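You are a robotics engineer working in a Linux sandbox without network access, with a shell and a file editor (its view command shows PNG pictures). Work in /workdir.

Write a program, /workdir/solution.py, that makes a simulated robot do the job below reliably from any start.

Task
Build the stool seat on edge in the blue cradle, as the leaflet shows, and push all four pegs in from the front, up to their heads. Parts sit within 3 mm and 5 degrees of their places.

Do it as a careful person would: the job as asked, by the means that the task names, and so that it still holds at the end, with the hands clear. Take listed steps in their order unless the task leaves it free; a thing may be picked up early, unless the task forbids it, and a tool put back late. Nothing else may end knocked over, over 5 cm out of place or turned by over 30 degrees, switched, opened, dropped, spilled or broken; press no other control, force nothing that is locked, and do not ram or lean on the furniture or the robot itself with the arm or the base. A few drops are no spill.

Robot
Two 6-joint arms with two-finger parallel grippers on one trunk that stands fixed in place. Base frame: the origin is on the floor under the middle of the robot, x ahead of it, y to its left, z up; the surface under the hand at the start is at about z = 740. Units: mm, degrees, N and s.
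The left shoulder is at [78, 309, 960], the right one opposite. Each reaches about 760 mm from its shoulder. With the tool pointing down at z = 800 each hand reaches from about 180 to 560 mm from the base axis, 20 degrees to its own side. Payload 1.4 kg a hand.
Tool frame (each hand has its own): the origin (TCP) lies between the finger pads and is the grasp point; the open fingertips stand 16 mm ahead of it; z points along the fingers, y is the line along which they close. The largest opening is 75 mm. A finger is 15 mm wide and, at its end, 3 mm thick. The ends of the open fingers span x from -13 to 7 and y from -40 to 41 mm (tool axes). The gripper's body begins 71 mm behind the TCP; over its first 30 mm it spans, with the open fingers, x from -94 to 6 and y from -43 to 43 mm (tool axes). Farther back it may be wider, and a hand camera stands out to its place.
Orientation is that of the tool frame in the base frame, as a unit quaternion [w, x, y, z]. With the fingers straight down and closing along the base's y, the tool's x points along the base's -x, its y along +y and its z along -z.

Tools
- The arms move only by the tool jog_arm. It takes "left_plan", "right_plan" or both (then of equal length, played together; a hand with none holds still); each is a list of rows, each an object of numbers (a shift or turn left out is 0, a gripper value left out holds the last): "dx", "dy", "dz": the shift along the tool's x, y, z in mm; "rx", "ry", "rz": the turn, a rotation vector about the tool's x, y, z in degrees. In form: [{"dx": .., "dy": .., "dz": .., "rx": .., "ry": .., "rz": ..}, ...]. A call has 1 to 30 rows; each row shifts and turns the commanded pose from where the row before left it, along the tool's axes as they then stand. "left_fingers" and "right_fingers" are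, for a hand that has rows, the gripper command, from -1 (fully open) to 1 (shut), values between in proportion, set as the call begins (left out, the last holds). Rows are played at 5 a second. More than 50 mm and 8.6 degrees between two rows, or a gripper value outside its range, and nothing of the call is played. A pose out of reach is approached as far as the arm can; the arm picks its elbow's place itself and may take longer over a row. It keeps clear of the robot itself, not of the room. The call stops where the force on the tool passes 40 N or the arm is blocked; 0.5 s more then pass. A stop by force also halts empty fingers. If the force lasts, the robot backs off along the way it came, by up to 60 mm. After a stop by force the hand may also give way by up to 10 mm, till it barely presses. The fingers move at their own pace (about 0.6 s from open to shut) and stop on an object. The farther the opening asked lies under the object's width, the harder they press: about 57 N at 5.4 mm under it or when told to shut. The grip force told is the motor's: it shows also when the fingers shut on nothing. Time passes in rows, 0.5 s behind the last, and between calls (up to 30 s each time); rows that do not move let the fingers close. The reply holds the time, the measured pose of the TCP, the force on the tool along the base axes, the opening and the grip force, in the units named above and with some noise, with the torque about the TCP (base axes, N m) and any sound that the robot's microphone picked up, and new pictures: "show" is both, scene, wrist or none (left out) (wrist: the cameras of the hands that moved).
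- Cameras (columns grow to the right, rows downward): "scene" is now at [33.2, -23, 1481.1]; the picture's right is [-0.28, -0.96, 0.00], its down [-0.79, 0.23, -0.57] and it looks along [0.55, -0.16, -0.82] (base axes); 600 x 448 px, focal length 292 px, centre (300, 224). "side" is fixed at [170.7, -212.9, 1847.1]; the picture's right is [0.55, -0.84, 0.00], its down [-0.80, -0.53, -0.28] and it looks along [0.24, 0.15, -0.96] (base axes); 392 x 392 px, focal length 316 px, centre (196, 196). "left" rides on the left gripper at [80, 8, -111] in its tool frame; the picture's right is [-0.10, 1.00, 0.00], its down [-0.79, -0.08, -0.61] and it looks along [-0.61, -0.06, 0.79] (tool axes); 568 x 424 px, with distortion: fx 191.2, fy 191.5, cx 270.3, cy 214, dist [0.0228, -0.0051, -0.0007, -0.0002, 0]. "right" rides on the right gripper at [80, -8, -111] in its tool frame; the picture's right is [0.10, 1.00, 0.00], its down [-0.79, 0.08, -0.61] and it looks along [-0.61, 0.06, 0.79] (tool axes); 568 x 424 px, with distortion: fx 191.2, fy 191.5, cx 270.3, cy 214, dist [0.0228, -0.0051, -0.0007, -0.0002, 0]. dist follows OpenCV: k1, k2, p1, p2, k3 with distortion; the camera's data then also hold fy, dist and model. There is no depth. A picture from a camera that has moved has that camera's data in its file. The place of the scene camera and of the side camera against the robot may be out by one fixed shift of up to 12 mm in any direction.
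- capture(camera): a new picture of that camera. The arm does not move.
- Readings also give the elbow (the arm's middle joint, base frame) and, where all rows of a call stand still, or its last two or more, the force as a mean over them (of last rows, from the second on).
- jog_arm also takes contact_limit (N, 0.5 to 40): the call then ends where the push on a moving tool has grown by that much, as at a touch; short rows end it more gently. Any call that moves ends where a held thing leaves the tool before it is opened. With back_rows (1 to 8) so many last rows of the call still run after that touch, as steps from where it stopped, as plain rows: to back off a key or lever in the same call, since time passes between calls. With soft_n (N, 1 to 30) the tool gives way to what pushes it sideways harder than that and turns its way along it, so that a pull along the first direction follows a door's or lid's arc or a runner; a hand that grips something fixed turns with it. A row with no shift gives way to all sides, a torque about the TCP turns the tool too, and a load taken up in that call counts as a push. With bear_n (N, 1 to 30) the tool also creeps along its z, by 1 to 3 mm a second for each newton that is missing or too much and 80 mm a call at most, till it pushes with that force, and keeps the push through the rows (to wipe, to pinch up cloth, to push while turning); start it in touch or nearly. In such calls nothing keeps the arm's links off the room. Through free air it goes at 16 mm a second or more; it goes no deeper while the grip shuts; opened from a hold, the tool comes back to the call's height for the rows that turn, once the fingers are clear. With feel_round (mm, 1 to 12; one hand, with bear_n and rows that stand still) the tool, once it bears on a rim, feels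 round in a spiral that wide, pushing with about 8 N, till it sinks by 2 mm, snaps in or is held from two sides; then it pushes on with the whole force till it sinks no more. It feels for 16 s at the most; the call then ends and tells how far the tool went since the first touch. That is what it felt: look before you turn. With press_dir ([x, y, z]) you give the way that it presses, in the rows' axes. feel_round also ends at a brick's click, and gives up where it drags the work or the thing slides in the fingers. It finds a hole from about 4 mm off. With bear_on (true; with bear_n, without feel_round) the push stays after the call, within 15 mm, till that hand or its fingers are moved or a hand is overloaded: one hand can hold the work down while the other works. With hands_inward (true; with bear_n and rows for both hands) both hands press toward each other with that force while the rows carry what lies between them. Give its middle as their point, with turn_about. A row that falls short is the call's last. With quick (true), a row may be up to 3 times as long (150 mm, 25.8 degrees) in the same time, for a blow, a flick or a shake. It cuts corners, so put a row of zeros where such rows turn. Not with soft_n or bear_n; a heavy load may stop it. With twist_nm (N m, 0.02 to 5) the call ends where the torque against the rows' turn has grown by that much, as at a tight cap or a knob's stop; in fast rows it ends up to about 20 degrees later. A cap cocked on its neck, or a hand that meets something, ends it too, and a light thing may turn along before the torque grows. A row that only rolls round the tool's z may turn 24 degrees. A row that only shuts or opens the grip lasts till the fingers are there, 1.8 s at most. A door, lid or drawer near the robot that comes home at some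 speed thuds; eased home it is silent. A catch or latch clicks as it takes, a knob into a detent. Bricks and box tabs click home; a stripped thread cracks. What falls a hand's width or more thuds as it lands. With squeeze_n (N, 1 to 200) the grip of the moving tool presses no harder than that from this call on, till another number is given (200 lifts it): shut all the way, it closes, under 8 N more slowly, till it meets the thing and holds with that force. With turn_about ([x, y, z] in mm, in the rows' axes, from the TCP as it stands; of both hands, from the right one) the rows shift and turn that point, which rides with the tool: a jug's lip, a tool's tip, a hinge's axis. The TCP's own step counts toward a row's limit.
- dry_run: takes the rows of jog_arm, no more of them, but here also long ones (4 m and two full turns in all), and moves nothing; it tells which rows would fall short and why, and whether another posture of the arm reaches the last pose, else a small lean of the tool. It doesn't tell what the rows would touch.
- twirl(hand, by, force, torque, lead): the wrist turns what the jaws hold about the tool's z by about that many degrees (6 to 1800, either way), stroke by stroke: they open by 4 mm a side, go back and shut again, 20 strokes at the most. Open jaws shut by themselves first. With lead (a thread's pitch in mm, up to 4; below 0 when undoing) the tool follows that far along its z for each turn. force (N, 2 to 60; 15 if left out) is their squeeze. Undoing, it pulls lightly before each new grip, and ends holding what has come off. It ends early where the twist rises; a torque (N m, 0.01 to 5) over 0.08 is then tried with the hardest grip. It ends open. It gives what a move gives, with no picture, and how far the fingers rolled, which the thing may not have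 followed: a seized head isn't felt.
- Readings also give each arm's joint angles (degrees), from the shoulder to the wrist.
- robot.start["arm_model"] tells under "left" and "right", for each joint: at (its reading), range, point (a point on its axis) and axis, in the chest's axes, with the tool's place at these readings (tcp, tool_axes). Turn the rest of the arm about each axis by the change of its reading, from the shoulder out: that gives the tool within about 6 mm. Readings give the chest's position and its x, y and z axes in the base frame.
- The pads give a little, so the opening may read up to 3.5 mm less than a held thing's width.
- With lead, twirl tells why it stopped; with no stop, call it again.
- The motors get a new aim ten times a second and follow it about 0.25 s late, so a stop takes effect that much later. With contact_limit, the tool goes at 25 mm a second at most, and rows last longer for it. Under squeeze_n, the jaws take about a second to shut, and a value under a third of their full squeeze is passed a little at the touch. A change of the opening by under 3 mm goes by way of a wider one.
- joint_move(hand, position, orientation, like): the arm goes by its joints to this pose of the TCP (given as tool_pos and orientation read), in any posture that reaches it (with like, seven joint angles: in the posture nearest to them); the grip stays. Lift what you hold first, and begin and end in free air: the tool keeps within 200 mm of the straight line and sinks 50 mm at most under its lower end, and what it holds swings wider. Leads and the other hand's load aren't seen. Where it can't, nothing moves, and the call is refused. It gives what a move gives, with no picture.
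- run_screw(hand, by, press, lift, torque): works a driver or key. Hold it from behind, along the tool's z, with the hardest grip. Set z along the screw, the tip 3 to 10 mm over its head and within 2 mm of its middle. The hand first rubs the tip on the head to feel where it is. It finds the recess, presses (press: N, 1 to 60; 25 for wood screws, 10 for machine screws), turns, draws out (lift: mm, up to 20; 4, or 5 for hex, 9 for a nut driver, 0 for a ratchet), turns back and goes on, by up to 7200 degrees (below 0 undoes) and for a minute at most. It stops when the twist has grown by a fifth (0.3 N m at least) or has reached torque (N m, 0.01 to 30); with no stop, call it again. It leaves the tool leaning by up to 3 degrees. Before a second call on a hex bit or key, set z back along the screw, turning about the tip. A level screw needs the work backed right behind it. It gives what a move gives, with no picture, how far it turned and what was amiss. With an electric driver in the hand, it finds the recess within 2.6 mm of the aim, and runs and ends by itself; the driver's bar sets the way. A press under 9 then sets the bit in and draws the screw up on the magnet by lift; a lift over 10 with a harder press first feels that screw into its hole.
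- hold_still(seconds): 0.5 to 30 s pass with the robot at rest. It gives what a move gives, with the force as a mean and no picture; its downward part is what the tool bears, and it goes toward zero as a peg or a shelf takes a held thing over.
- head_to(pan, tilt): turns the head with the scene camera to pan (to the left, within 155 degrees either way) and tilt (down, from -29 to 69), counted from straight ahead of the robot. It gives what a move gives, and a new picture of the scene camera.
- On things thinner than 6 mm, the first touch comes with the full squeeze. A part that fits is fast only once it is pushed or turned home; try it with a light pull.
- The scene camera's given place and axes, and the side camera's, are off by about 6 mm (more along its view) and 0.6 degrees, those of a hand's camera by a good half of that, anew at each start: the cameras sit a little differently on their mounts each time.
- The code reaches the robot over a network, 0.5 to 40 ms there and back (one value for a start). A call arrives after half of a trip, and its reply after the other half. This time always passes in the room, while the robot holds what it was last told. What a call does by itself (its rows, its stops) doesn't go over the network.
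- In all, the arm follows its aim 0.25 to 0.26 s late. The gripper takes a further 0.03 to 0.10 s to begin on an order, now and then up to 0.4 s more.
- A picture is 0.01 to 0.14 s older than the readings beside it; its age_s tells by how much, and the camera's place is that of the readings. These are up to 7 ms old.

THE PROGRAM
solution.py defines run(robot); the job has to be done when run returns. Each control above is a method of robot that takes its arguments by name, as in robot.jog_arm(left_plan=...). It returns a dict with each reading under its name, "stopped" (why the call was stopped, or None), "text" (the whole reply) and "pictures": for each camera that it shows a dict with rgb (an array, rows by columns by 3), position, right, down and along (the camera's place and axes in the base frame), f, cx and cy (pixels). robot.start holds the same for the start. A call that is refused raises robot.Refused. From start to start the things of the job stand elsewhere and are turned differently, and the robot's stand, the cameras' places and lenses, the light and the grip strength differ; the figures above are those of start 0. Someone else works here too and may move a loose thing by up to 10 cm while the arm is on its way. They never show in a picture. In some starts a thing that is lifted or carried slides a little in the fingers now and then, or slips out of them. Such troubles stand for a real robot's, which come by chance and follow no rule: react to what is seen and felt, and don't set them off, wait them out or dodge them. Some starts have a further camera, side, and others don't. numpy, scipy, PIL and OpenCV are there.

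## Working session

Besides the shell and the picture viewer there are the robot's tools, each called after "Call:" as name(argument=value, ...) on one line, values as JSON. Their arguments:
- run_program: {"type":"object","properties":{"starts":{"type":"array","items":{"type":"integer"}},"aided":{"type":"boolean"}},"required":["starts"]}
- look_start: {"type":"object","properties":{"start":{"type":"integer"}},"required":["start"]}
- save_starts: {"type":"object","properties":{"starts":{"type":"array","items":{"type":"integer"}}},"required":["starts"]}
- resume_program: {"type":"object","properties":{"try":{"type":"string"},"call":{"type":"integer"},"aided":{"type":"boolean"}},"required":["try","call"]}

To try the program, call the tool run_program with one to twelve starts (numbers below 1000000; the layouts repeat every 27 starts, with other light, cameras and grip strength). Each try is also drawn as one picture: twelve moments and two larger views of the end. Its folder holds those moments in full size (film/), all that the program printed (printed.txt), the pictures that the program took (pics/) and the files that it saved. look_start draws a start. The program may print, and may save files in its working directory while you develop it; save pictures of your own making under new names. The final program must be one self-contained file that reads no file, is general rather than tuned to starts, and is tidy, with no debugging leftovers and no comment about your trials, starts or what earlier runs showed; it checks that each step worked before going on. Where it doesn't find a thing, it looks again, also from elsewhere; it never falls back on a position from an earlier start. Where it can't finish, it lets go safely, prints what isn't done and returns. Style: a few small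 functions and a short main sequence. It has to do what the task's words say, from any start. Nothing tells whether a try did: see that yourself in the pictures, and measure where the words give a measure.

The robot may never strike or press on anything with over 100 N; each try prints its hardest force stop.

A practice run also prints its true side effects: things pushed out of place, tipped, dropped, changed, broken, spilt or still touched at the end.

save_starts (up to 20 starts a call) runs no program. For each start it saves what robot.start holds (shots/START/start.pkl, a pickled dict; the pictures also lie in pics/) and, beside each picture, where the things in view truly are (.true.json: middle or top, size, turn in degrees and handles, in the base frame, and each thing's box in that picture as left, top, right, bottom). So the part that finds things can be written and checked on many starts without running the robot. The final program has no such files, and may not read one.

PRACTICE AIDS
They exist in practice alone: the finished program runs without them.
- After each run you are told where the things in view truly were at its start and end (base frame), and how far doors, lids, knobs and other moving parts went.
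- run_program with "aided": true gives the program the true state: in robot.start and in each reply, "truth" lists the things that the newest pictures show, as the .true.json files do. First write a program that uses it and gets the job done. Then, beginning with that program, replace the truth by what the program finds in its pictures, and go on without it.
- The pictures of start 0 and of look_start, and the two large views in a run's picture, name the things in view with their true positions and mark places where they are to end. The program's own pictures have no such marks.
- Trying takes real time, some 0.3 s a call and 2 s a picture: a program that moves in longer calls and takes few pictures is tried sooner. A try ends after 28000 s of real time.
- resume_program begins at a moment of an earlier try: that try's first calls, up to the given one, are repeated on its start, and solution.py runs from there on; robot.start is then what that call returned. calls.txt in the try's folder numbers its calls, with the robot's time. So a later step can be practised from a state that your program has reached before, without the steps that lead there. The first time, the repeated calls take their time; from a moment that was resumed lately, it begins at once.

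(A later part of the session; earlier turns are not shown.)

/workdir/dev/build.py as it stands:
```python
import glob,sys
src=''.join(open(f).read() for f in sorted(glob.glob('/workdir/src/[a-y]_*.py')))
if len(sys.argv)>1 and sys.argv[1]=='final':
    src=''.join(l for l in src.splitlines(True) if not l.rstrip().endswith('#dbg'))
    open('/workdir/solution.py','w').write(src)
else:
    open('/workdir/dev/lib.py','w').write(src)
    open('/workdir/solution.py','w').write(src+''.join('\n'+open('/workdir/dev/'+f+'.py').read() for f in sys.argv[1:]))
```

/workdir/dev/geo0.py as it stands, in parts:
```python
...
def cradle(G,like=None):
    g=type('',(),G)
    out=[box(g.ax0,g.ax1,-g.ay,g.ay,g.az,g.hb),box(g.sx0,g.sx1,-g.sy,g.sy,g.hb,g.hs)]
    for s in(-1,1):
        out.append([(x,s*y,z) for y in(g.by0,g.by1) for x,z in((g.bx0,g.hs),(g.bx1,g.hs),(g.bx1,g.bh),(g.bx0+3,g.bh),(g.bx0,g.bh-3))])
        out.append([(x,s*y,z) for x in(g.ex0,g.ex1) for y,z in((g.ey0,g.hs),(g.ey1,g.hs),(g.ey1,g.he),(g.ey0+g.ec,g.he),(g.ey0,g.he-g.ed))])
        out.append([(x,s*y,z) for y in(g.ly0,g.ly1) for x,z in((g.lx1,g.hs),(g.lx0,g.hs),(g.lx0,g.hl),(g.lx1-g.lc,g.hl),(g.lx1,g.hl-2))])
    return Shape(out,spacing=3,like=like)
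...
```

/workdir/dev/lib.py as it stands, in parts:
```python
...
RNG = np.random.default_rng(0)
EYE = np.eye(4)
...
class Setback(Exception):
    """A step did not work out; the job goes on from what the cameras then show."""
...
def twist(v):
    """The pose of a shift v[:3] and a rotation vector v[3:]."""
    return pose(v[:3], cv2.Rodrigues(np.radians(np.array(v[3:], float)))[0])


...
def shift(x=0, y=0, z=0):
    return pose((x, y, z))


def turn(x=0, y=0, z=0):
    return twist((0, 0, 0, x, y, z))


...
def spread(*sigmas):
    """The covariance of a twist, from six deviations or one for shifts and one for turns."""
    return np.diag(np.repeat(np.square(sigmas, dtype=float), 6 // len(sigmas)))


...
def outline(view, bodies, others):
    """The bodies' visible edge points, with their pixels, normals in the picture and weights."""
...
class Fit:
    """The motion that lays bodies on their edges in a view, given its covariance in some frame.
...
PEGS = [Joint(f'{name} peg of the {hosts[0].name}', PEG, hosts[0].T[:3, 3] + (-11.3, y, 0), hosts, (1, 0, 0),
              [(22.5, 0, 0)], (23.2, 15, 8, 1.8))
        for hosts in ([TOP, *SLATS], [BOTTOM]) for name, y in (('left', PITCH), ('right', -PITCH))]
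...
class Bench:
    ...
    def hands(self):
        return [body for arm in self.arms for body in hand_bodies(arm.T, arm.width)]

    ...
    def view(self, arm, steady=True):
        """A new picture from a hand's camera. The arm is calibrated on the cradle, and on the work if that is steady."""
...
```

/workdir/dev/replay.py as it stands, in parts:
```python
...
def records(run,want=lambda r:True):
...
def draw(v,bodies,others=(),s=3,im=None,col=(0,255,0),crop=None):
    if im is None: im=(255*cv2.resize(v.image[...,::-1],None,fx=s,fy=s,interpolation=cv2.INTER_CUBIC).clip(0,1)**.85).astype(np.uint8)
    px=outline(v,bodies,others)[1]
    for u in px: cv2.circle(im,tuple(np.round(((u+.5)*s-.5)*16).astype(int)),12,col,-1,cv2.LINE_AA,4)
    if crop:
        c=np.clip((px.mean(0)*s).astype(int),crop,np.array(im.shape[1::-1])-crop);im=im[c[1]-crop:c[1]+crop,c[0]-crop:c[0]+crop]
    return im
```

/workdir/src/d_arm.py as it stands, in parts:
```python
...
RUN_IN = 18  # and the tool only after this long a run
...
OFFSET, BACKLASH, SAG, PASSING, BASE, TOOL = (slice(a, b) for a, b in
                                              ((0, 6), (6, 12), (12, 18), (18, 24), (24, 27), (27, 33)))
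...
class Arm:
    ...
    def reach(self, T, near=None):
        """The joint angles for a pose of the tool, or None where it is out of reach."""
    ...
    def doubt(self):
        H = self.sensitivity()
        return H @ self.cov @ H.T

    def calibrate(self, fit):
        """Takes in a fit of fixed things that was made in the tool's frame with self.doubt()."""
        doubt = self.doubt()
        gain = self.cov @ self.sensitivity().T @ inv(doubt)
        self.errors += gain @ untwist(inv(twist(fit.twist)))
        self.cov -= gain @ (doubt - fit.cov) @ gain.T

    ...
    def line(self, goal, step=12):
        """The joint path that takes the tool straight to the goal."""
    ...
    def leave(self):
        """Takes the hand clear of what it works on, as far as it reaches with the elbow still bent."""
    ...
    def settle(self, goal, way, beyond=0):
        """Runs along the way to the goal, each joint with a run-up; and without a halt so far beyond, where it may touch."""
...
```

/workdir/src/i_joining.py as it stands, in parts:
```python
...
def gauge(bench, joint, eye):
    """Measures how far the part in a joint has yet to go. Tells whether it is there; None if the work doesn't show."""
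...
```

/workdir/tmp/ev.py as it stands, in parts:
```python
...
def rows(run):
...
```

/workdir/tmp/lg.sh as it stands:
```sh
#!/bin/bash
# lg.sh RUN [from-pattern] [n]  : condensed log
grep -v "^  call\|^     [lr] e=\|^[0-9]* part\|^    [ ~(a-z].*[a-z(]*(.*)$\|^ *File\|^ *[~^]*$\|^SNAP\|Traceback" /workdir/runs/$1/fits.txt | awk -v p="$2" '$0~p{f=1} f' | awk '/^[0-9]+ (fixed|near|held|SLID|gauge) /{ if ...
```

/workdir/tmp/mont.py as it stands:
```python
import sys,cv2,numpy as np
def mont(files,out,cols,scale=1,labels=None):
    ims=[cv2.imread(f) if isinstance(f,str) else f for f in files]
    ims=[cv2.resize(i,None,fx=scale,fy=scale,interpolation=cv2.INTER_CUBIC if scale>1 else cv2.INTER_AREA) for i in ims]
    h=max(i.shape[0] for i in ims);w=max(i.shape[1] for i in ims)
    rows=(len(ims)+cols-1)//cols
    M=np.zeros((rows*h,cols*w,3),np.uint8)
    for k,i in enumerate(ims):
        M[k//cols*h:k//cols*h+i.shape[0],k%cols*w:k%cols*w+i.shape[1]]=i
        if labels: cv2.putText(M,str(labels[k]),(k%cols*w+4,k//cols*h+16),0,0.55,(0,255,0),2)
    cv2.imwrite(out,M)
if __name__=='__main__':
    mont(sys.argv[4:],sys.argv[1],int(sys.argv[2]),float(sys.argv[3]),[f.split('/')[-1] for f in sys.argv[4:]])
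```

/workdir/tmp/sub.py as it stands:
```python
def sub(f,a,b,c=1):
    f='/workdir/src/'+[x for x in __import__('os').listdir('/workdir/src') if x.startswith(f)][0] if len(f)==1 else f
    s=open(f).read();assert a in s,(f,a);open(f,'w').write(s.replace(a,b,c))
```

```bash
cd /workdir; export OMP_NUM_THREADS=1 OPENBLAS_NUM_THREADS=1; cat > tmp/gz.py <<'E'
import sys; sys.path[:0]=['/workdir/dev','/workdir/tmp']
from replay import *
ims=[];labs=[]
for a in sys.argv[1:]:
    run,ns=a.split(':');ns=set(map(int,ns.split(',')))
    for r in records(run,lambda r:r['what']=='gauge' and r['n'] in ns):
        v=r['view'];s=8
        im=draw(v,r['bodies'],r['others'],s=s,crop=150)
        raw=(255*cv2.resize(v.image[...,::-1],None,fx=s,fy=s,interpolation=cv2.INTER_CUBIC).clip(0,1)**.85).astype(np.uint8)
        px=outline(v,r['bodies'],r['others'])[1];c=np.clip((px.mean(0)*s).astype(int),150,np.array(raw.shape[1::-1])-150)
        ims+=[raw[c[1]-150:c[1]+150,c[0]-150:c[0]+150],im];labs+=[f"{run[-2:]} {r['n']}",f"q{r['q']:.2f} d{norm((v.T-r['bodies'][0][1])[:3,3]):.0f}"]
mont(ims,'/workdir/tmp/m.jpg',6,1,labs)
E
python3 tmp/gz.py 043_start74:229,230,232,233,236 043_start76:154,155,162,185,186,187 043_start74:264
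```

```text
(no output)
```

View /workdir/tmp/m.jpg

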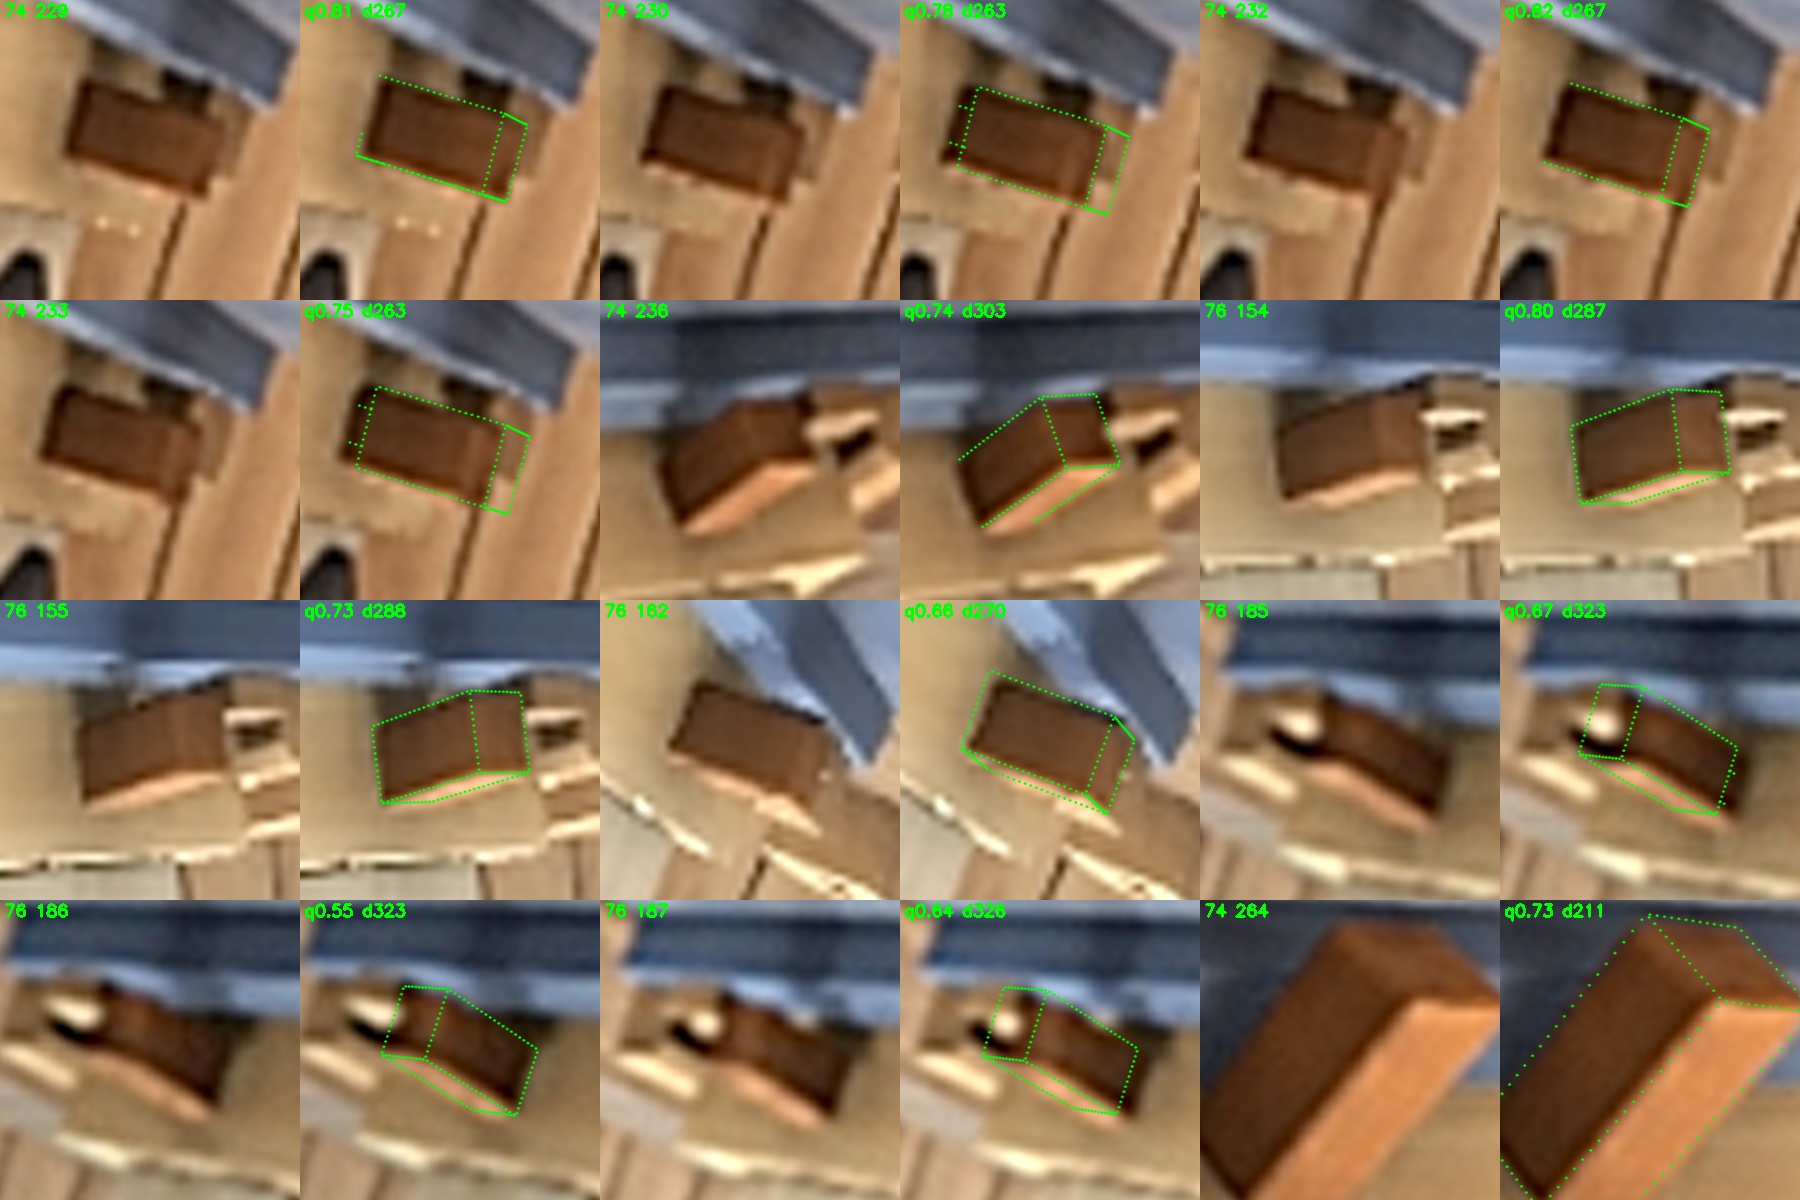

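```bash
cd /workdir; tmp/lg.sh 043_start75 "## left peg of the bottom" 70 250
```

```text
 |## left peg of the bottom rail None |pick 2.4 left [422.79 298.27 755.24] [-20.5 0. 12. 0. 135. 0. ]146 f0.71/1011 |sight True 0.33 [423.97 299.18 755.46] [2.97 0.4 2.42 0.87 0.67 0.51]
147 f0.68/831 |sight True 0.1 [424.51 299.06 754.66] [2.36 0.32 1.11 0.81 0.52 0.5 ]
148 f0.68/575 |sight True 0.01 [424.92 298.97 755.02] [2.18 0.33 0.54 0.82 0.6 0.56] |miss [-0.3 -0.4 0.1 -0.1 -0.2 -0.5]
149 f0.68/862 h0.82/30 |picked [-0.8 -0.2 -1.3 -1. 1.1 0.2] |effort 0 False
150 f0.68/756 n0.81/108
151 f0.68/916 n0.84/143
150 h0.79/29 | l [-41.5 3.7 0.9 0.6 -0.4 1. ] [41.5 4.1] sway [-0.3 -0.1 0.3 0.3]
151 h0.78/22 | r [-44. 4.6 2.3 0.7 -0. 1.2] [44. 5.1] sway [ 0.1 0.8 -0. -0.1]
152 f0.68/769 n0.83/112
153 f0.63/908 n0.81/142
152 h0.83/29 | l [-29.2 -1.2 -1.6 0.3 -0.3 -0.4] [29.2 1.5] sway [-0.3 -0. 0.3 0.3]
153 h0.73/23 | r [-31.4 -0.3 -0.6 0.4 0.2 -0.1] [31.4 0.6] sway [ 0.5 1. 0.1 -0.1]
154 f0.66/805 n0.80/124
155 f0.61/883 n0.81/136
154 h0.83/29 | l [-19.8 -1.4 -1.8 -0.1 0.6 -0.7] [19.8 2. ] sway [-0.1 -0. 0.4 0.4]
155 h0.67/24 | r [-21.8 -0.6 -0.9 -0. 1.1 -0.4] [21.8 1.3] sway [ 1. 0.8 0. -0.2] | push 21.8 1 aside 1.3 [0. 0. 0.] rail[12 -4 49]0 peg[-22 67 48]89
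156 f0.66/796 n0.79/120
157 f0.49/885 n0.84/138
156 h0.84/29 | l [-20.2 -1.3 -1.9 0.2 0.5 -0.9] [20.2 2. ] sway [ 0.2 -0.1 0.5 0.4]
157 h0.67/20 | r [-21.7 -0.6 -0.8 0.2 0.9 -0.9] [21.7 1.1] sway [ 0.9 0.5 -0. -0.8] | push 21.7 2 aside 1.1 [0. 0. 0.] rail[13 -4 49]0 peg[-22 67 48]89
158 f0.54/800 n0.81/126
159 f0.32/869 n0.52/140
158 h0.82/29 | l [-17.8 -1.3 -4.4 -0.3 0.4 1. ] [17.8 4.5] sway [ 1.4 -0.8 0.6 0.4]
159 h0.70/19 | r [-18.9 -0.6 -2.7 -0.2 0.6 1. ] [18.9 3. ] sway [ 3.2 0.2 0.4 -0.3] | push 18.9 0 aside 3.0 [0. 0. 0.] rail[17 -3 49]0 peg[-16 67 45]89
160 f0.55/777 n0.83/121
161 f0.33/868 n0.55/143
160 h0.83/29 | l [-18.5 -1.4 -6. 0.2 1. -0.1] [18.5 6.4] sway [ 0.7 -0.3 0.7 0.5]
161 h0.77/18 | r [-18.8 -1.1 -5.2 0.2 1.3 -0. ] [18.8 5.7] sway [ 3. 1.2 0.5 -0.1] | push 18.8 1 aside 5.7 [0. 0. 0.] rail[17 -3 49]0 peg[-16 67 44]89
162 f0.60/767 n0.77/120
163 f0.31/851 n0.50/144
162 h0.82/29 | l [-19.3 -1.8 -7.5 -0. 1.3 -0.8] [19.4 8. ] sway [0.3 0. 0.6 0.5]
163 h0.76/17 | r [-18.9 -1.4 -6.5 0. 1.5 -0.8] [18.9 7. ] sway [2.8 0.8 0.5 0. ] | push 18.9 2 aside 7.0 [0. 0. 0.] rail[17 -3 49]0 peg[-16 67 42]88
164 f0.50/772 n0.76/125
165 f0.34/857 n0.31/145
164 h0.84/29 | l [-16.2 -0.9 -6.9 0. 1. -0.3] [16.2 7.3] sway [1.7 0.6 0.5 0.3] | r [-16.2 -0.9 -6.9 0. 1. -0.3] [16.2 7.3] sway None | push 16.2 0 aside 7.3 [0. 0. 0.] rail[20 -2 49]0 peg[-11 69 43]89
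166 f0.52/765 n0.76/125
167 f0.34/855 n0.27/143
166 h0.81/29 | l [-16.8 -0.1 -7.9 0.2 1.3 -0.4] [16.8 8.4] sway [0.7 0.5 0.3 0.3] | r [-16.8 -0.1 -7.9 0.2 1.3 -0.4] [16.8 8.4] sway None | push 16.8 1 aside 8.4 [0. 0. 0.] rail[20 -2 49]0 peg[-11 69 42]88
168 f0.54/761 n0.74/124
169 f0.34/854 n0.29/144
168 h0.83/29 | l [-18.1 0.7 -7.8 0.3 2. -0.7] [18.2 8.6] sway [ 0.3 -0.2 0.5 0.6] | r [-18.1 0.7 -7.8 0.3 2. -0.7] [18.2 8.6] sway None | push 18.2 2 aside 8.6 [0. 0. 0.] rail[20 -2 49]0 peg[-11 70 42]88
170 f0.51/767 n0.69/130
171 f0.36/859 n0.29/154
170 h0.83/29 | l [-16.7 1.6 -5.5 0.1 1.8 -0.4] [16.7 6.2] sway [ 0. -0.1 0.3 0.3] | r [-16.7 1.6 -5.5 0.1 1.8 -0.4] [16.7 6.2] sway None | push 16.7 3 aside 6.2 [0. 0. 0.] rail[22 -2 49]0 peg[-8 71 45]89
172 f0.47/780 n0.75/145
173 f0.34/863 n0.31/153
172 h0.84/29 | l [-13.1 2.6 -3.7 0.3 1.2 0. ] [13.1 4.2] sway [ 0.7 -0. 1.6 -0.1] | r [-13.1 2.6 -3.7 0.3 1.2 0. ] [13.1 4.2] sway None | push 13.1 0 aside 4.2 [0. 0. 0.] rail[24 -1 49]0 peg[-5 72 47]89
174 f0.52/769 n0.63/127
175 f0.34/857 n0.29/154
174 h0.82/30 | l [-15.2 -0.1 -6.3 0.4 1.7 -0.3] [15.3 6.9] sway [0.3 0.1 0.1 0.2] | r [-15.2 -0.1 -6.3 0.4 1.7 -0.3] [15.3 6.9] sway None | push 15.3 1 aside 6.9 [0. 0. 0.] rail[24 -1 49]0 peg[-5 72 44]89
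176 f0.51/763 n0.66/131
177 f0.32/855 n0.25/154
176 h0.84/30 | l [-15.3 0.4 -7.4 0.6 1.8 -0.6] [15.3 8.1] sway [ 0.3 -0. 0.1 0.2] | r [-15.3 0.4 -7.4 0.6 1.8 -0.6] [15.3 8.1] sway None | push 15.3 2 aside 8.1 [0. 0. 0.] rail[24 -1 49]0 peg[-5 73 43]89
178 f0.51/777 n0.72/116
179 f0.37/893 n0.25/160
178 h0.83/29 | l [-29.5 0.9 -1.2 -0.2 0.5 0.9] [29.5 1.4] sway [0.1 0.1 0.1 0.3] | r [-29.5 0.9 -1.2 -0.2 0.5 0.9] [29.5 1.4] sway None
180 f0.50/816 n0.76/125
181 f0.36/865 n0.28/155
180 h0.84/30 | l [-15.7 0.6 -0.4 0. 0.1 0. ] [15.7 0.7] sway [ 0. -0.9 0.3 0.1] | r [-15.7 0.6 -0.4 0. 0.1 0. ] [15.7 0.7] sway None | push 15.7 0 aside 0.7 [0. 0. 0.] rail[26 -1 49]0 peg[-5 70 51]91
182 f0.50/783 n0.66/129
183 f0.37/864 n0.27/155
182 h0.83/29 | l [-12.9 -2.3 -3.6 -0.2 1.1 -0.8] [12.9 4. ] sway [-0.3 -0.3 -0. 0.2] | r [-12.9 -2.3 -3.6 -0.2 1.1 -0.8] [12.9 4. ] sway None | push 12.9 0 aside 4.0 [0. 0. 0.] rail[26 -1 49]0 peg[-2 71 47]90
184 f0.51/775 n0.64/130
185 f0.37/863 n0.25/154
184 h0.78/30 | l [-12.9 -0.4 -5.8 0.2 1.8 -0.5] [12.9 6.6] sway [ 0.1 0. -0.1 0.1] | r [-12.9 -0.4 -5.8 0.2 1.8 -0.5] [12.9 6.6] sway None | push 12.9 1 aside 6.6 [0. 0. 0.] rail[26 -1 49]0 peg[-1 74 45]89
186 f0.51/765 n0.67/130
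187 f0.34/859 n0.26/177
186 h0.80/30 | l [-13.1 1.9 -7.2 0.8 1.7 -0.3] [13.1 7.9] sway [-0.4 -0.7 0.1 0.3] | r [-13.1 1.9 -7.2 0.8 1.7 -0.3] [13.1 7.9] sway None | push 13.1 2 aside 7.9 [0. 0. 0.] rail[26 -1 49]0 peg[-1 75 44]89
188 f0.49/768 n0.72/141
189 f0.31/861 n0.26/153
```

```bash
cd /workdir; for s in 72 73 74 75 76 77 78 90; do echo == $s; grep -E "^##|^  push" runs/043_start$s/fits.txt | awk '/^##/{printf "\n%s %s %s:",$2,$3,$6; next}{printf " %s/%s",$2,$5}' | grep -v ':$'; echo; done
```

```text
== 72

bottom rail : 20.2/0.8 12.7/0.9 5.9/1.4 0.8/1.8
left slat : 23.6/1.2 16.5/0.5 15.9/0.4
middle slat : 23.1/0.9 16.1/0.9 10.8/0.6
right slat : 23.0/0.4 18.1/0.4 12.7/2.5
top rail : 30.9/1.4 30.3/2.4 30.6/5.6 32.4/3.6 30.4/4.2 30.7/2.1
top rail : 28.9/1.5 26.8/10.3 31.5/8.3 27.0/12.0 31.2/9.9 27.8/10.4 29.7/11.9 25.9/15.2 31.5/9.2
top rail : 29.7/2.4 29.6/4.5 29.9/4.8 28.8/2.4 30.3/16.5 30.1/6.9 31.4/10.2

== 73

bottom rail : 21.3/1.5 15.2/1.8 14.1/2.0 12.2/2.1 12.9/1.9 11.9/1.3 -0.0/0.5
left slat : 23.5/0.3 15.6/0.4 11.1/0.4
middle slat : 22.4/0.5 11.1/0.3
right slat : 22.3/0.8 12.2/2.6
top rail : 19.5/0.8 12.4/0.3
left peg top: 20.7/0.5 7.3/0.4
right peg top: 21.5/0.5 7.0/0.3
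left peg bottom: 16.5/0.8 8.4/0.8 5.6/0.5
right peg bottom: 21.1/0.8 12.7/0.6 5.0/0.5

== 74

bottom rail : 19.5/0.9 8.1/1.9 4.1/1.3 0.8/1.3
left slat : 26.7/1.0 21.9/0.9 20.5/0.8
middle slat : 19.8/0.5 11.3/0.7
right slat : 22.1/0.6 14.2/0.6 9.7/0.7
top rail : 30.8/2.0 30.9/3.1 30.5/1.3 30.7/3.3 30.4/2.3 30.7/3.3 31.7/2.3
top rail : 29.7/1.1 29.9/1.0 30.5/5.2 24.6/1.4 17.5/1.3 13.1/3.5
left peg top: 16.5/1.0 8.2/1.3 5.9/0.6
right peg top: 23.1/0.4 22.8/2.4 24.6/0.3 23.2/1.4 24.9/1.3 22.9/3.5 25.2/3.8 16.2/1.3 6.7/1.1
left peg bottom: 23.0/4.3 17.0/0.9 9.2/0.6 5.5/0.2
right peg bottom: 23.4/2.5 21.2/0.9 11.7/1.1 6.1/1.1

== 75

bottom rail : 20.0/0.7 12.9/0.6 8.9/0.8 8.5/0.5 8.4/1.2 -0.3/3.1
left slat : 24.9/1.5 19.3/3.5 15.5/0.6 16.4/2.3
middle slat : 22.1/0.4 15.5/1.1 8.0/0.6
right slat : 21.4/0.7 11.6/0.5
top rail : 30.2/1.3 29.0/1.4 29.5/0.4 16.8/1.3 11.5/0.8
left peg top: 19.9/0.5 7.6/0.4
right peg top: 21.0/1.7 8.8/0.9 5.7/0.2
left peg bottom: 21.8/1.3 21.7/1.1 18.9/3.0 18.8/5.7 18.9/7.0 16.2/7.3 16.8/8.4 18.2/8.6 16.7/6.2 13.1/4.2 15.3/6.9 15.3/8.1 15.7/0.7 12.9/4.0 12.9/6.6 13.1/7.9 10.7/8.0 12.0/8.4 11.5/7.8 8.6/6.2 8.3/6.3
left peg bottom: 17.0/0.9 13.1/0.8 3.4/0.9
right peg bottom: 17.8/0.7 10.2/0.8 4.4/0.3

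== 76

bottom rail : 17.5/2.5 9.9/1.8 3.5/1.0 1.4/0.7
left slat : 20.1/0.2 10.9/0.3
middle slat : 20.3/0.2 11.0/0.2
right slat : 23.3/0.3 14.9/0.4 8.1/0.2
top rail : 18.9/2.0 12.0/3.2
left peg top: 23.2/3.0 20.4/0.5 12.4/0.6 7.4/1.2
right peg top: 20.7/1.0 9.3/0.9 8.2/0.4
left peg bottom: 16.9/0.0 8.7/0.7 4.3/0.5
right peg bottom: 19.2/0.6 16.2/0.2 9.6/0.3 2.9/1.1

== 77

bottom rail : 17.6/1.7 15.2/1.9 15.1/1.8 13.8/0.9 14.0/0.8 14.0/1.5 22.7/0.2 16.0/0.5 15.4/0.7 14.1/1.2 14.5/3.5 14.6/5.2 20.9/1.4 14.7/0.9 9.9/0.9 6.0/0.8 2.0/0.7 2.1/0.7
left slat : 21.4/2.4 19.7/0.3 11.0/1.4
middle slat : 27.7/0.3 14.8/1.4 11.5/0.9
right slat : 29.5/2.3 22.2/2.7 16.1/1.3 16.1/0.7
top rail : 33.2/2.1 34.0/1.4
top rail : 29.7/9.2 14.1/2.4 9.9/1.2
left peg top: 21.4/1.0 6.5/0.4
right peg top: 21.6/0.6 6.3/0.2
left peg bottom: 16.9/0.8 8.3/0.7 5.4/0.8
right peg bottom: 19.4/0.1 11.4/0.0 4.5/0.2

== 78

bottom rail : 18.7/1.2 11.3/0.9 4.4/1.1 2.2/1.2 1.4/1.3
left slat : 23.3/0.5 14.7/1.0 13.2/0.5
middle slat : 23.1/1.0 17.3/1.1 10.6/1.1
right slat : 21.2/0.4 15.9/1.1 10.7/1.0
top rail : 17.2/1.0 5.8/0.9
left peg top: 23.1/1.6 23.3/1.0 11.0/0.2 8.4/0.1 1.5/0.3
right peg top: 23.0/1.8 23.4/2.8 11.6/0.5 7.0/0.7
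left peg bottom: 16.8/0.2 8.2/1.0 6.3/0.4
right peg bottom: 22.7/1.4 22.7/1.4 22.8/1.3 22.6/1.9 22.5/2.0 22.8/1.6 17.9/1.7 10.4/1.2 4.8/0.6

== 90

bottom rail : 19.8/1.1 11.8/0.9 4.6/0.6 1.9/0.8
left slat : 21.5/0.4 16.7/0.2 16.0/0.3
middle slat : 26.5/0.3 3.9/0.8
right slat : 19.4/0.3 13.7/0.5
top rail : 34.6/2.8 18.9/0.8 17.6/1.6
left peg top: 23.0/1.9 23.2/1.8 14.1/0.9 1.8/1.1
right peg top: 20.3/0.6 8.3/0.1 2.6/0.0
left peg bottom: 22.4/2.3 22.8/3.6 15.9/1.5 8.8/0.7 4.8/4.1
right peg bottom: 16.1/1.1 7.6/0.5
```

```bash
cd /workdir; python3 - <<'E'
import glob,re,numpy as np
for f in sorted(glob.glob('runs/04[123]_*/fits.txt')):
    stage='';rows=[]
    for l in open(f):
        if l.startswith('##'): stage=l[3:].rsplit(' ',1)[0]
        m=re.match(r'(\d+) fixed q([\d.]+) w(\d+)',l)
        if m: rows.append((int(m[1]),float(m[2]),int(m[3]),stage))
    if not rows: continue
    q=np.array([r[1] for r in rows if r[2]>200])
    bad=[(r[0],r[1],r[2],''.join(w[0] for w in r[3].split())) for r in rows if r[1]<.5 and r[2]>40]
    print(f[5:16],len(rows),np.percentile(q,[1,10,50,90]).round(2),len(bad),bad[:7])
E
```

```text
042_start64 214 [0.48 0.59 0.66 0.79] 2 [(79, 0.46, 505, 'ms'), (109, 0.4, 246, 'tr')]
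042_start65 171 [0.5  0.58 0.67 0.81] 1 [(73, 0.38, 865, 'rs')]
042_start66 233 [0.38 0.52 0.66 0.74] 14 [(68, 0.42, 661, 'rs'), (76, 0.41, 657, 'rs'), (78, 0.44, 680, 'rs'), (80, 0.39, 664, 'rs'), (82, 0.47, 615, 'rs'), (83, 0.36, 647, 'rs'), (95, 0.27, 410, 'tr')]
042_start67 184 [0.53 0.6  0.69 0.79] 0 []
042_start68 224 [0.41 0.57 0.65 0.75] 5 [(212, 0.42, 765, 'rpotbr'), (214, 0.45, 837, 'rpotbr'), (216, 0.42, 671, 'rpotbr'), (218, 0.4, 635, 'rpotbr'), (220, 0.4, 622, 'rpotbr')]
042_start69 184 [0.5  0.6  0.67 0.77] 2 [(157, 0.49, 935, 'lpotbr'), (159, 0.48, 906, 'lpotbr')]
042_start70 181 [0.47 0.52 0.64 0.74] 6 [(53, 0.48, 839, 'ms'), (111, 0.49, 359, 'rpottr'), (138, 0.49, 816, 'lpotbr'), (140, 0.49, 802, 'lpotbr'), (144, 0.47, 791, 'lpotbr'), (156, 0.46, 937, 'lpotbr')]
042_start71 101 [0.44 0.56 0.68 0.8 ] 2 [(69, 0.41, 932, 'rs'), (101, 0.45, 583, 'tr')]
043_start72 244 [0.3  0.34 0.59 0.74] 62 [(78, 0.29, 222, 'tr'), (80, 0.34, 323, 'tr'), (82, 0.35, 320, 'tr'), (84, 0.34, 326, 'tr'), (86, 0.33, 311, 'tr'), (88, 0.34, 323, 'tr'), (90, 0.35, 317, 'tr')]
043_start73 166 [0.54 0.59 0.67 0.78] 2 [(82, 0.44, 399, 'tr'), (83, 0.47, 188, 'tr')]
043_start74 264 [0.38 0.57 0.68 0.76] 7 [(135, 0.34, 397, 'tr'), (137, 0.27, 394, 'tr'), (229, 0.47, 783, 'lpotbr'), (230, 0.46, 797, 'lpotbr'), (231, 0.4, 777, 'lpotbr'), (232, 0.4, 772, 'lpotbr'), (233, 0.39, 776, 'lpotbr')]
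043_start75 263 [0.29 0.35 0.62 0.76] 39 [(87, 0.47, 350, 'tr'), (92, 0.48, 166, 'tr'), (94, 0.29, 255, 'tr'), (95, 0.4, 427, 'tr'), (102, 0.48, 168, 'tr'), (105, 0.36, 371, 'tr'), (157, 0.49, 885, 'lpotbr')]
043_start76 189 [0.5  0.59 0.68 0.79] 5 [(78, 0.49, 119, 'tr'), (80, 0.47, 147, 'tr'), (82, 0.47, 143, 'tr'), (84, 0.46, 156, 'tr'), (159, 0.47, 812, 'lpotbr')]
043_start77 231 [0.33 0.53 0.66 0.77] 10 [(78, 0.46, 717, 'rs'), (86, 0.46, 701, 'rs'), (88, 0.45, 687, 'rs'), (90, 0.43, 685, 'rs'), (91, 0.36, 679, 'rs'), (129, 0.49, 332, 'tr'), (143, 0.32, 270, 'tr')]
043_start78 187 [0.36 0.51 0.62 0.76] 13 [(78, 0.48, 166, 'tr'), (80, 0.49, 285, 'tr'), (163, 0.45, 947, 'rpotbr'), (165, 0.4, 968, 'rpotbr'), (167, 0.45, 943, 'rpotbr'), (169, 0.38, 932, 'rpotbr'), (171, 0.42, 952, 'rpotbr')]
043_start90 183 [0.48 0.57 0.66 0.72] 4 [(35, 0.48, 651, 'ls'), (36, 0.49, 647, 'ls'), (86, 0.49, 626, 'tr'), (156, 0.46, 877, 'lpotbr')]
```

```bash
cd /workdir; export OMP_NUM_THREADS=1 OPENBLAS_NUM_THREADS=1; cat > tmp/lowq.py <<'E'
import sys; sys.path[:0]=['/workdir/dev','/workdir/tmp']
from replay import *
ims=[];labs=[]
for a in sys.argv[1:]:
    run,ns=a.split(':');ns=set(map(int,ns.split(',')))
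    for r in records(run,lambda r:r['what']=='fixed' and r['n'] in ns):
        v=r['view'];C=r['bodies'][0][1]
        out=[]
        for cov in (spread(12,12,1.5,.3,.3,4),spread(8,2)):
            f=max((Fit(v,r['bodies'],C,cov,r['others'],start=s) for s in [0,*RNG.normal(size=(20,6))]),key=lambda f:f.quality)
            out.append(f'{f.quality:.2f} {f.twist.round(1)}')
        print(run,r['n'],r['arm'],f"{r['q']:.2f}",r['twist'].round(1),'|',*out,[(n,np.round(c),y) for n,c,y,t in r['truth'] if 'cradle' in n])
        ims.append(draw(v,r['bodies'],r['others'],s=2,crop=300));labs.append(f"{run} {r['n']}")
mont(ims,'/workdir/tmp/m.jpg',3,1,labs)
E
python3 tmp/lowq.py 042_start66:76,83 042_start68:218 043_start74:232 043_start77:91 043_start78:169 043_start75:165 042_start65:73 042_start71:69
```

```text
042_start66 76 right 0.41 [-0. -0. -0.  0. -0. -0.] | 0.57 [-0.  -1.   0.5 -0.1  0.4  0. ] 0.58 [-0.1 -1.   0.5 -0.   0.4  0.1] [('seat cradle', array([507., -20., 770.]), -90.0)]
042_start66 83 right 0.36 [-0. -0. -0.  0. -0. -0.] | 0.65 [ 0.4 -0.4  0.6  0.1  0.1  0. ] 0.65 [ 0.3 -0.4  0.6  0.2  0.1  0. ] [('seat cradle', array([507., -20., 770.]), -90.0)]
042_start68 218 right 0.40 [-0.  -0.1 -0.1  0.  -0.  -0. ] | 0.59 [-0.3  0.2  0.4  0.4  0.1  0.3] 0.59 [-0.3  0.2  0.7  0.5 -0.   0.3] [('seat cradle', array([507., -70., 770.]), -90.0)]
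043_start74 232 right 0.40 [-0.1 -0.   0.   0.  -0.   0. ] | 0.68 [ 0.4 -1.2  0.3 -0.2  0.2 -0.2] 0.68 [ 0.4 -1.2  0.3 -0.2  0.2 -0.2] [('seat cradle', array([508., -20., 770.]), -90.0)]
043_start77 91 right 0.36 [-0. -0. -0. -0. -0. -0.] | 0.60 [ 0.4 -1.   0.2 -0.1  0.3 -0.1] 0.60 [ 0.4 -1.   0.2 -0.1  0.3 -0.1] [('seat cradle', array([507., -20., 770.]), -90.0)]
043_start78 169 left 0.38 [-0.  0.  0. -0.  0. -0.] | 0.56 [-0.2  1.1  0.5  0.3  0.5  0.2] 0.56 [-2.1  2.3  0.8  0.7  1.5  0.8] [('seat cradle', array([507., -20., 770.]), -90.0)]
043_start75 165 right 0.34 [-0. -0. -0.  0. -0. -0.] | 0.62 [ 7.1  0.8  0.5 -0.1  0.3 -2.8] 0.62 [ 6.9  0.8  0.5 -0.1  0.4 -2.7] [('seat cradle', array([514.,  81., 770.]), -93.0)]
042_start65 73 left 0.38 [-0.9  0.3 -2.8 -0.2 -0.1  0.2] | 0.62 [ 0.9 -0.4 -0.1 -0.3 -1.7  0.6] 0.67 [ 2.2 -0.5 -0.2 -0.3 -2.2 -0. ] [('seat cradle', array([507.,  30., 770.]), -90.0)]
042_start71 69 left 0.41 [-0.5  3.4  2.2 -0.6 -0.1 -0.1] | 0.47 [-6.3 -1.   3.1  0.3 -0.4  0.6] 0.58 [-1.3 -2.   1.6 -0.2 -2.3 -0.7] [('seat cradle', array([507., -20., 770.]), -90.0)]
```

View /workdir/tmp/m.jpg

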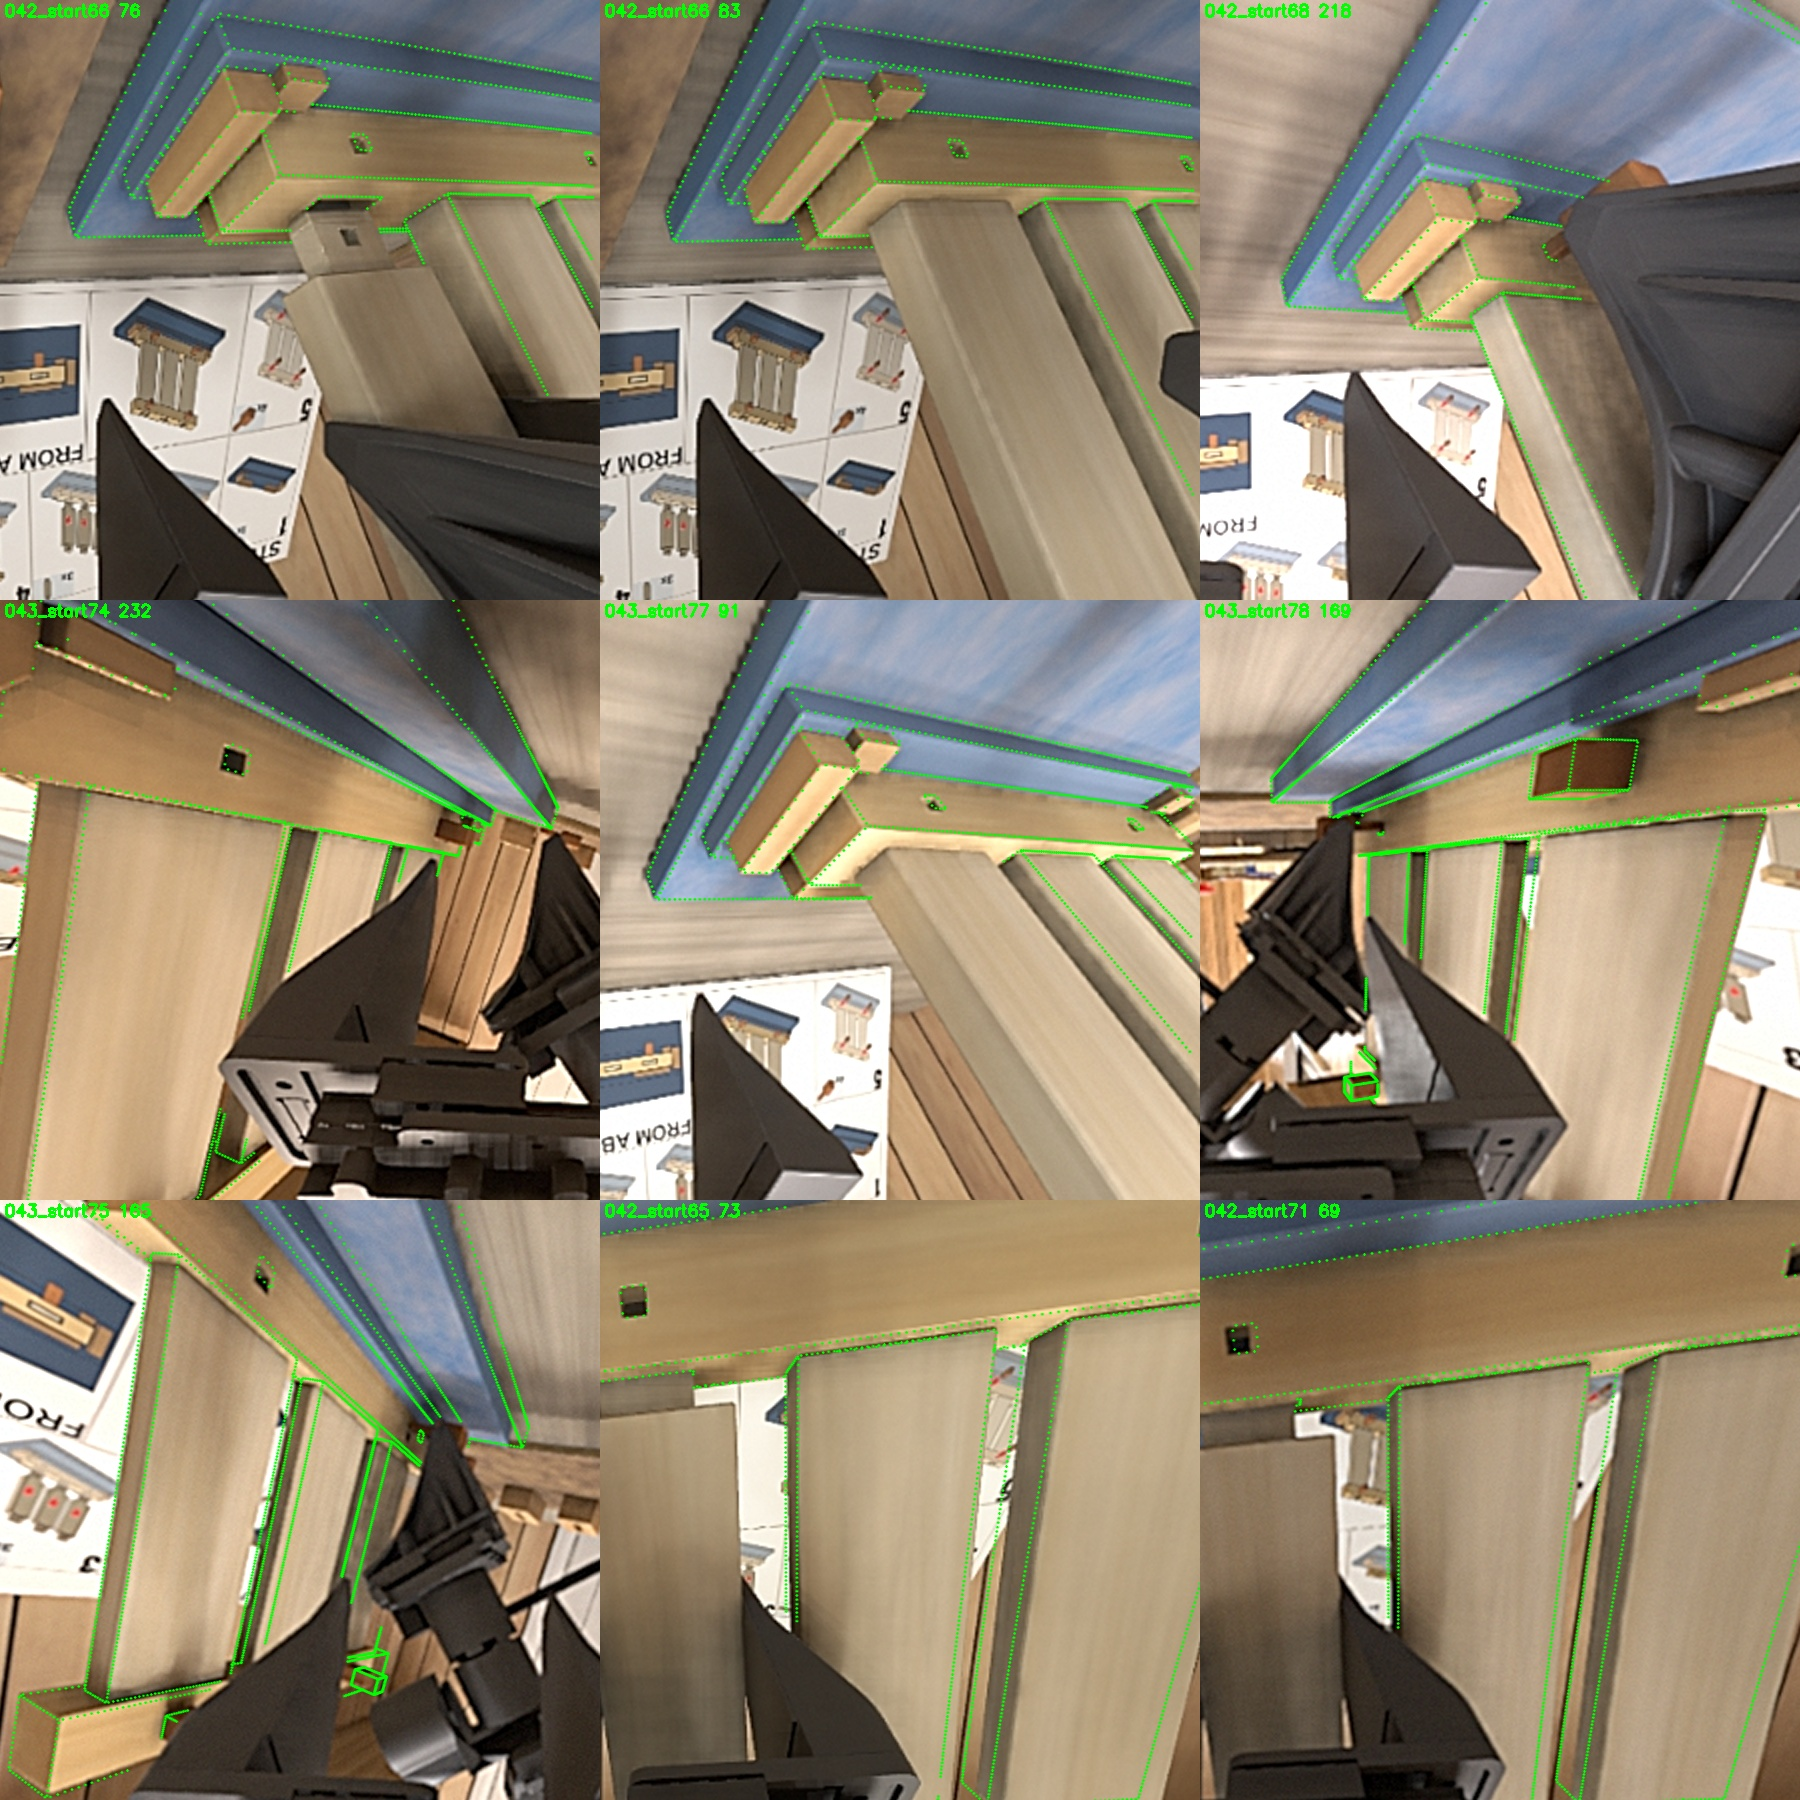

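```bash
cd /workdir; cp -r src src_v6; PYTHONPATH=tmp python3 - <<'E'
from sub import sub
sub('e',"""        seated = [joint for joint, togo in self.built.items() if steady and togo <= joint.home]
        fit = self.fit(view, [self.cradle, *seated], arm.T, arm.doubt())
        if fit.weight > 40 and fit.quality > (.5 if arm.errors.any() else .73):
            arm.calibrate(fit)
        view.T, view.blockers = arm.T @ arm.mount, self.hands()
        return view
""","""        fixed = [self.cradle, *(joint for joint, togo in self.built.items() if steady and togo <= joint.home)]
        fit = self.fit(view, fixed, arm.T, arm.doubt())
        if fit.weight > 40 and fit.quality > (.5 if arm.errors.any() else .73):
            arm.calibrate(fit)
        elif fit.weight > 500 and arm.errors.any():
            self.check_cradle(view, fixed)
        view.T, view.blockers = arm.T @ arm.mount, self.hands()
        return view

    def check_cradle(self, view, fixed):
        \"\"\"Where the cradle does not show as expected, looks whether it has been pushed or taken elsewhere.\"\"\"
        fit = self.fit(view, fixed, self.cradle.T, spread(12, 12, 1.5, .3, .5, 4))
        x, y, _, _, _, yaw = fit.twist * (fit.quality > .55)
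        if fit.quality < .4 or norm((x, y, 2.5 * yaw)) > 4:
            self.cradle.T = self.cradle.T @ shift(x, y) @ turn(z=yaw)
            for arm in self.arms:
                arm.cov[BASE, BASE] += 16 * np.eye(3)
            raise Setback('the cradle has been moved')
""")
sub('i',"""    if not joint.hosts:
        return view, EYE
""","")
sub('i',"bench.fit(view, joint.hosts, arm.T","bench.fit(view, joint.hosts or [bench.cradle], arm.T")
sub('i',"""        missed = togo > joint.depth + 1.5 or togo > joint.depth - 1.2 and (stalls > 1 or aside > 2.2 + norm(offset))
""","""        entered = togo < joint.depth - (3.5 if joint in PEGS else 1.2)
        missed = togo > joint.depth + 1.5 or stalls > 1 and not entered or togo > joint.caught and aside > 2.2 + norm(offset)
""")
sub('i',"        if stalls and force:\n","        if stalls and force and entered:\n")
sub('d',"""        start = self.line(shift(*-RUN_IN * way) @ goal)
""","""        run = next((run for run in RUN_INS if self.reach(shift(*-run * way) @ goal, self.q) is not None), RUN_INS[-1])
        start = self.line(shift(*-run * way) @ goal)
""")
sub('d',"beyond / RUN_IN,","beyond / run,")
sub('d',"RUN_IN = 18  # and the tool only after this long a run","RUN_INS = 18, 12, 7  # and the tool only after a run; the longest one within reach is taken")
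sub('i',"""    for _ in range(6):
        before = bench.built[joint]
""","""    gaps = [bench.built[joint]]
    for _ in range(6):
""")
sub('i',"""        arm.settle(shift(*-(before + 4) * way) @ T, way, beyond=int(before + 4 + beyond))
        arm.leave()
        gauge(bench, joint, eye)
        if max(before, bench.built[joint]) <= joint.home:
            return
        beyond = min(beyond + bench.built[joint] + 2, 22)
""","""        arm.settle(shift(*-(gaps[-1] + 4) * way) @ T, way, beyond=int(gaps[-1] + 4 + beyond))
        arm.leave()
        gauge(bench, joint, eye)
        gaps.append(bench.built[joint])
        if gaps[-1] <= joint.home >= min(gaps[:-1]):  # it takes two looks to trust that
            return
        beyond = min(beyond + min(gaps) + 2, 22)
""")
E
python3 dev/build.py dbg; export OMP_NUM_THREADS=1 OPENBLAS_NUM_THREADS=1; cat > tmp/lowq2.py <<'E'
import sys,glob; sys.path[:0]=['/workdir/dev','/workdir/tmp']
from replay import *
for d in sorted(glob.glob('/workdir/runs/04[23]_*')):
    run=d.split('/')[-1]
    for r in records(run,lambda r:r['what']=='fixed' and r['q']<.5 and r['w']>500)[:9]:
        v=r['view'];C=r['bodies'][0][1]
        f=max((Fit(v,r['bodies'],C,spread(12,12,1.5,.3,.5,4),r['others'],start=s) for s in [0,*RNG.normal(size=(19,6))]),key=lambda f:f.quality)
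        x,y,_,_,_,yaw=f.twist*(f.quality>.55)
        if f.quality<.47 or norm((x,y,2.5*yaw))>2.5: print(run,r['n'],f"{r['q']:.2f} -> {f.quality:.2f}",f.twist.round(1),norm((x,y,2.5*yaw)).round(1))
E
time python3 tmp/lowq2.py
```

```text
042_start64 79 0.46 -> 0.66 [-2.1 -2.5  1.  -0.2 -0.2 -0.8] 3.8
043_start75 159 0.32 -> 0.62 [ 4.2  0.6  0.4 -0.1  0.3 -1.5] 5.6
043_start75 161 0.33 -> 0.62 [ 3.9  0.3  0.4 -0.2  0.3 -1.4] 5.2
043_start75 163 0.31 -> 0.61 [ 4.2  0.1  0.4 -0.1  0.3 -1.5] 5.6
043_start75 165 0.34 -> 0.62 [ 7.1  0.8  0.5 -0.1  0.3 -2.8] 10.0
043_start75 167 0.34 -> 0.61 [ 7.2  0.8  0.6 -0.1  0.3 -2.7] 9.9
043_start75 169 0.34 -> 0.61 [ 7.1  0.8  0.7 -0.1  0.3 -2.7] 9.8
043_start75 171 0.36 -> 0.61 [ 9.2  1.2  0.8 -0.1  0.3 -3.4] 12.6
043_start75 172 0.47 -> 0.67 [ 2.8 -2.2 -1.3 -1.   0.9 -3.4] 9.3
043_start77 64 0.50 -> 0.66 [-1.  -2.4  2.1 -0.2 -3.  -0.4] 2.7
real	5m44.017s
user	4m54.183s
sys	0m1.165s
```

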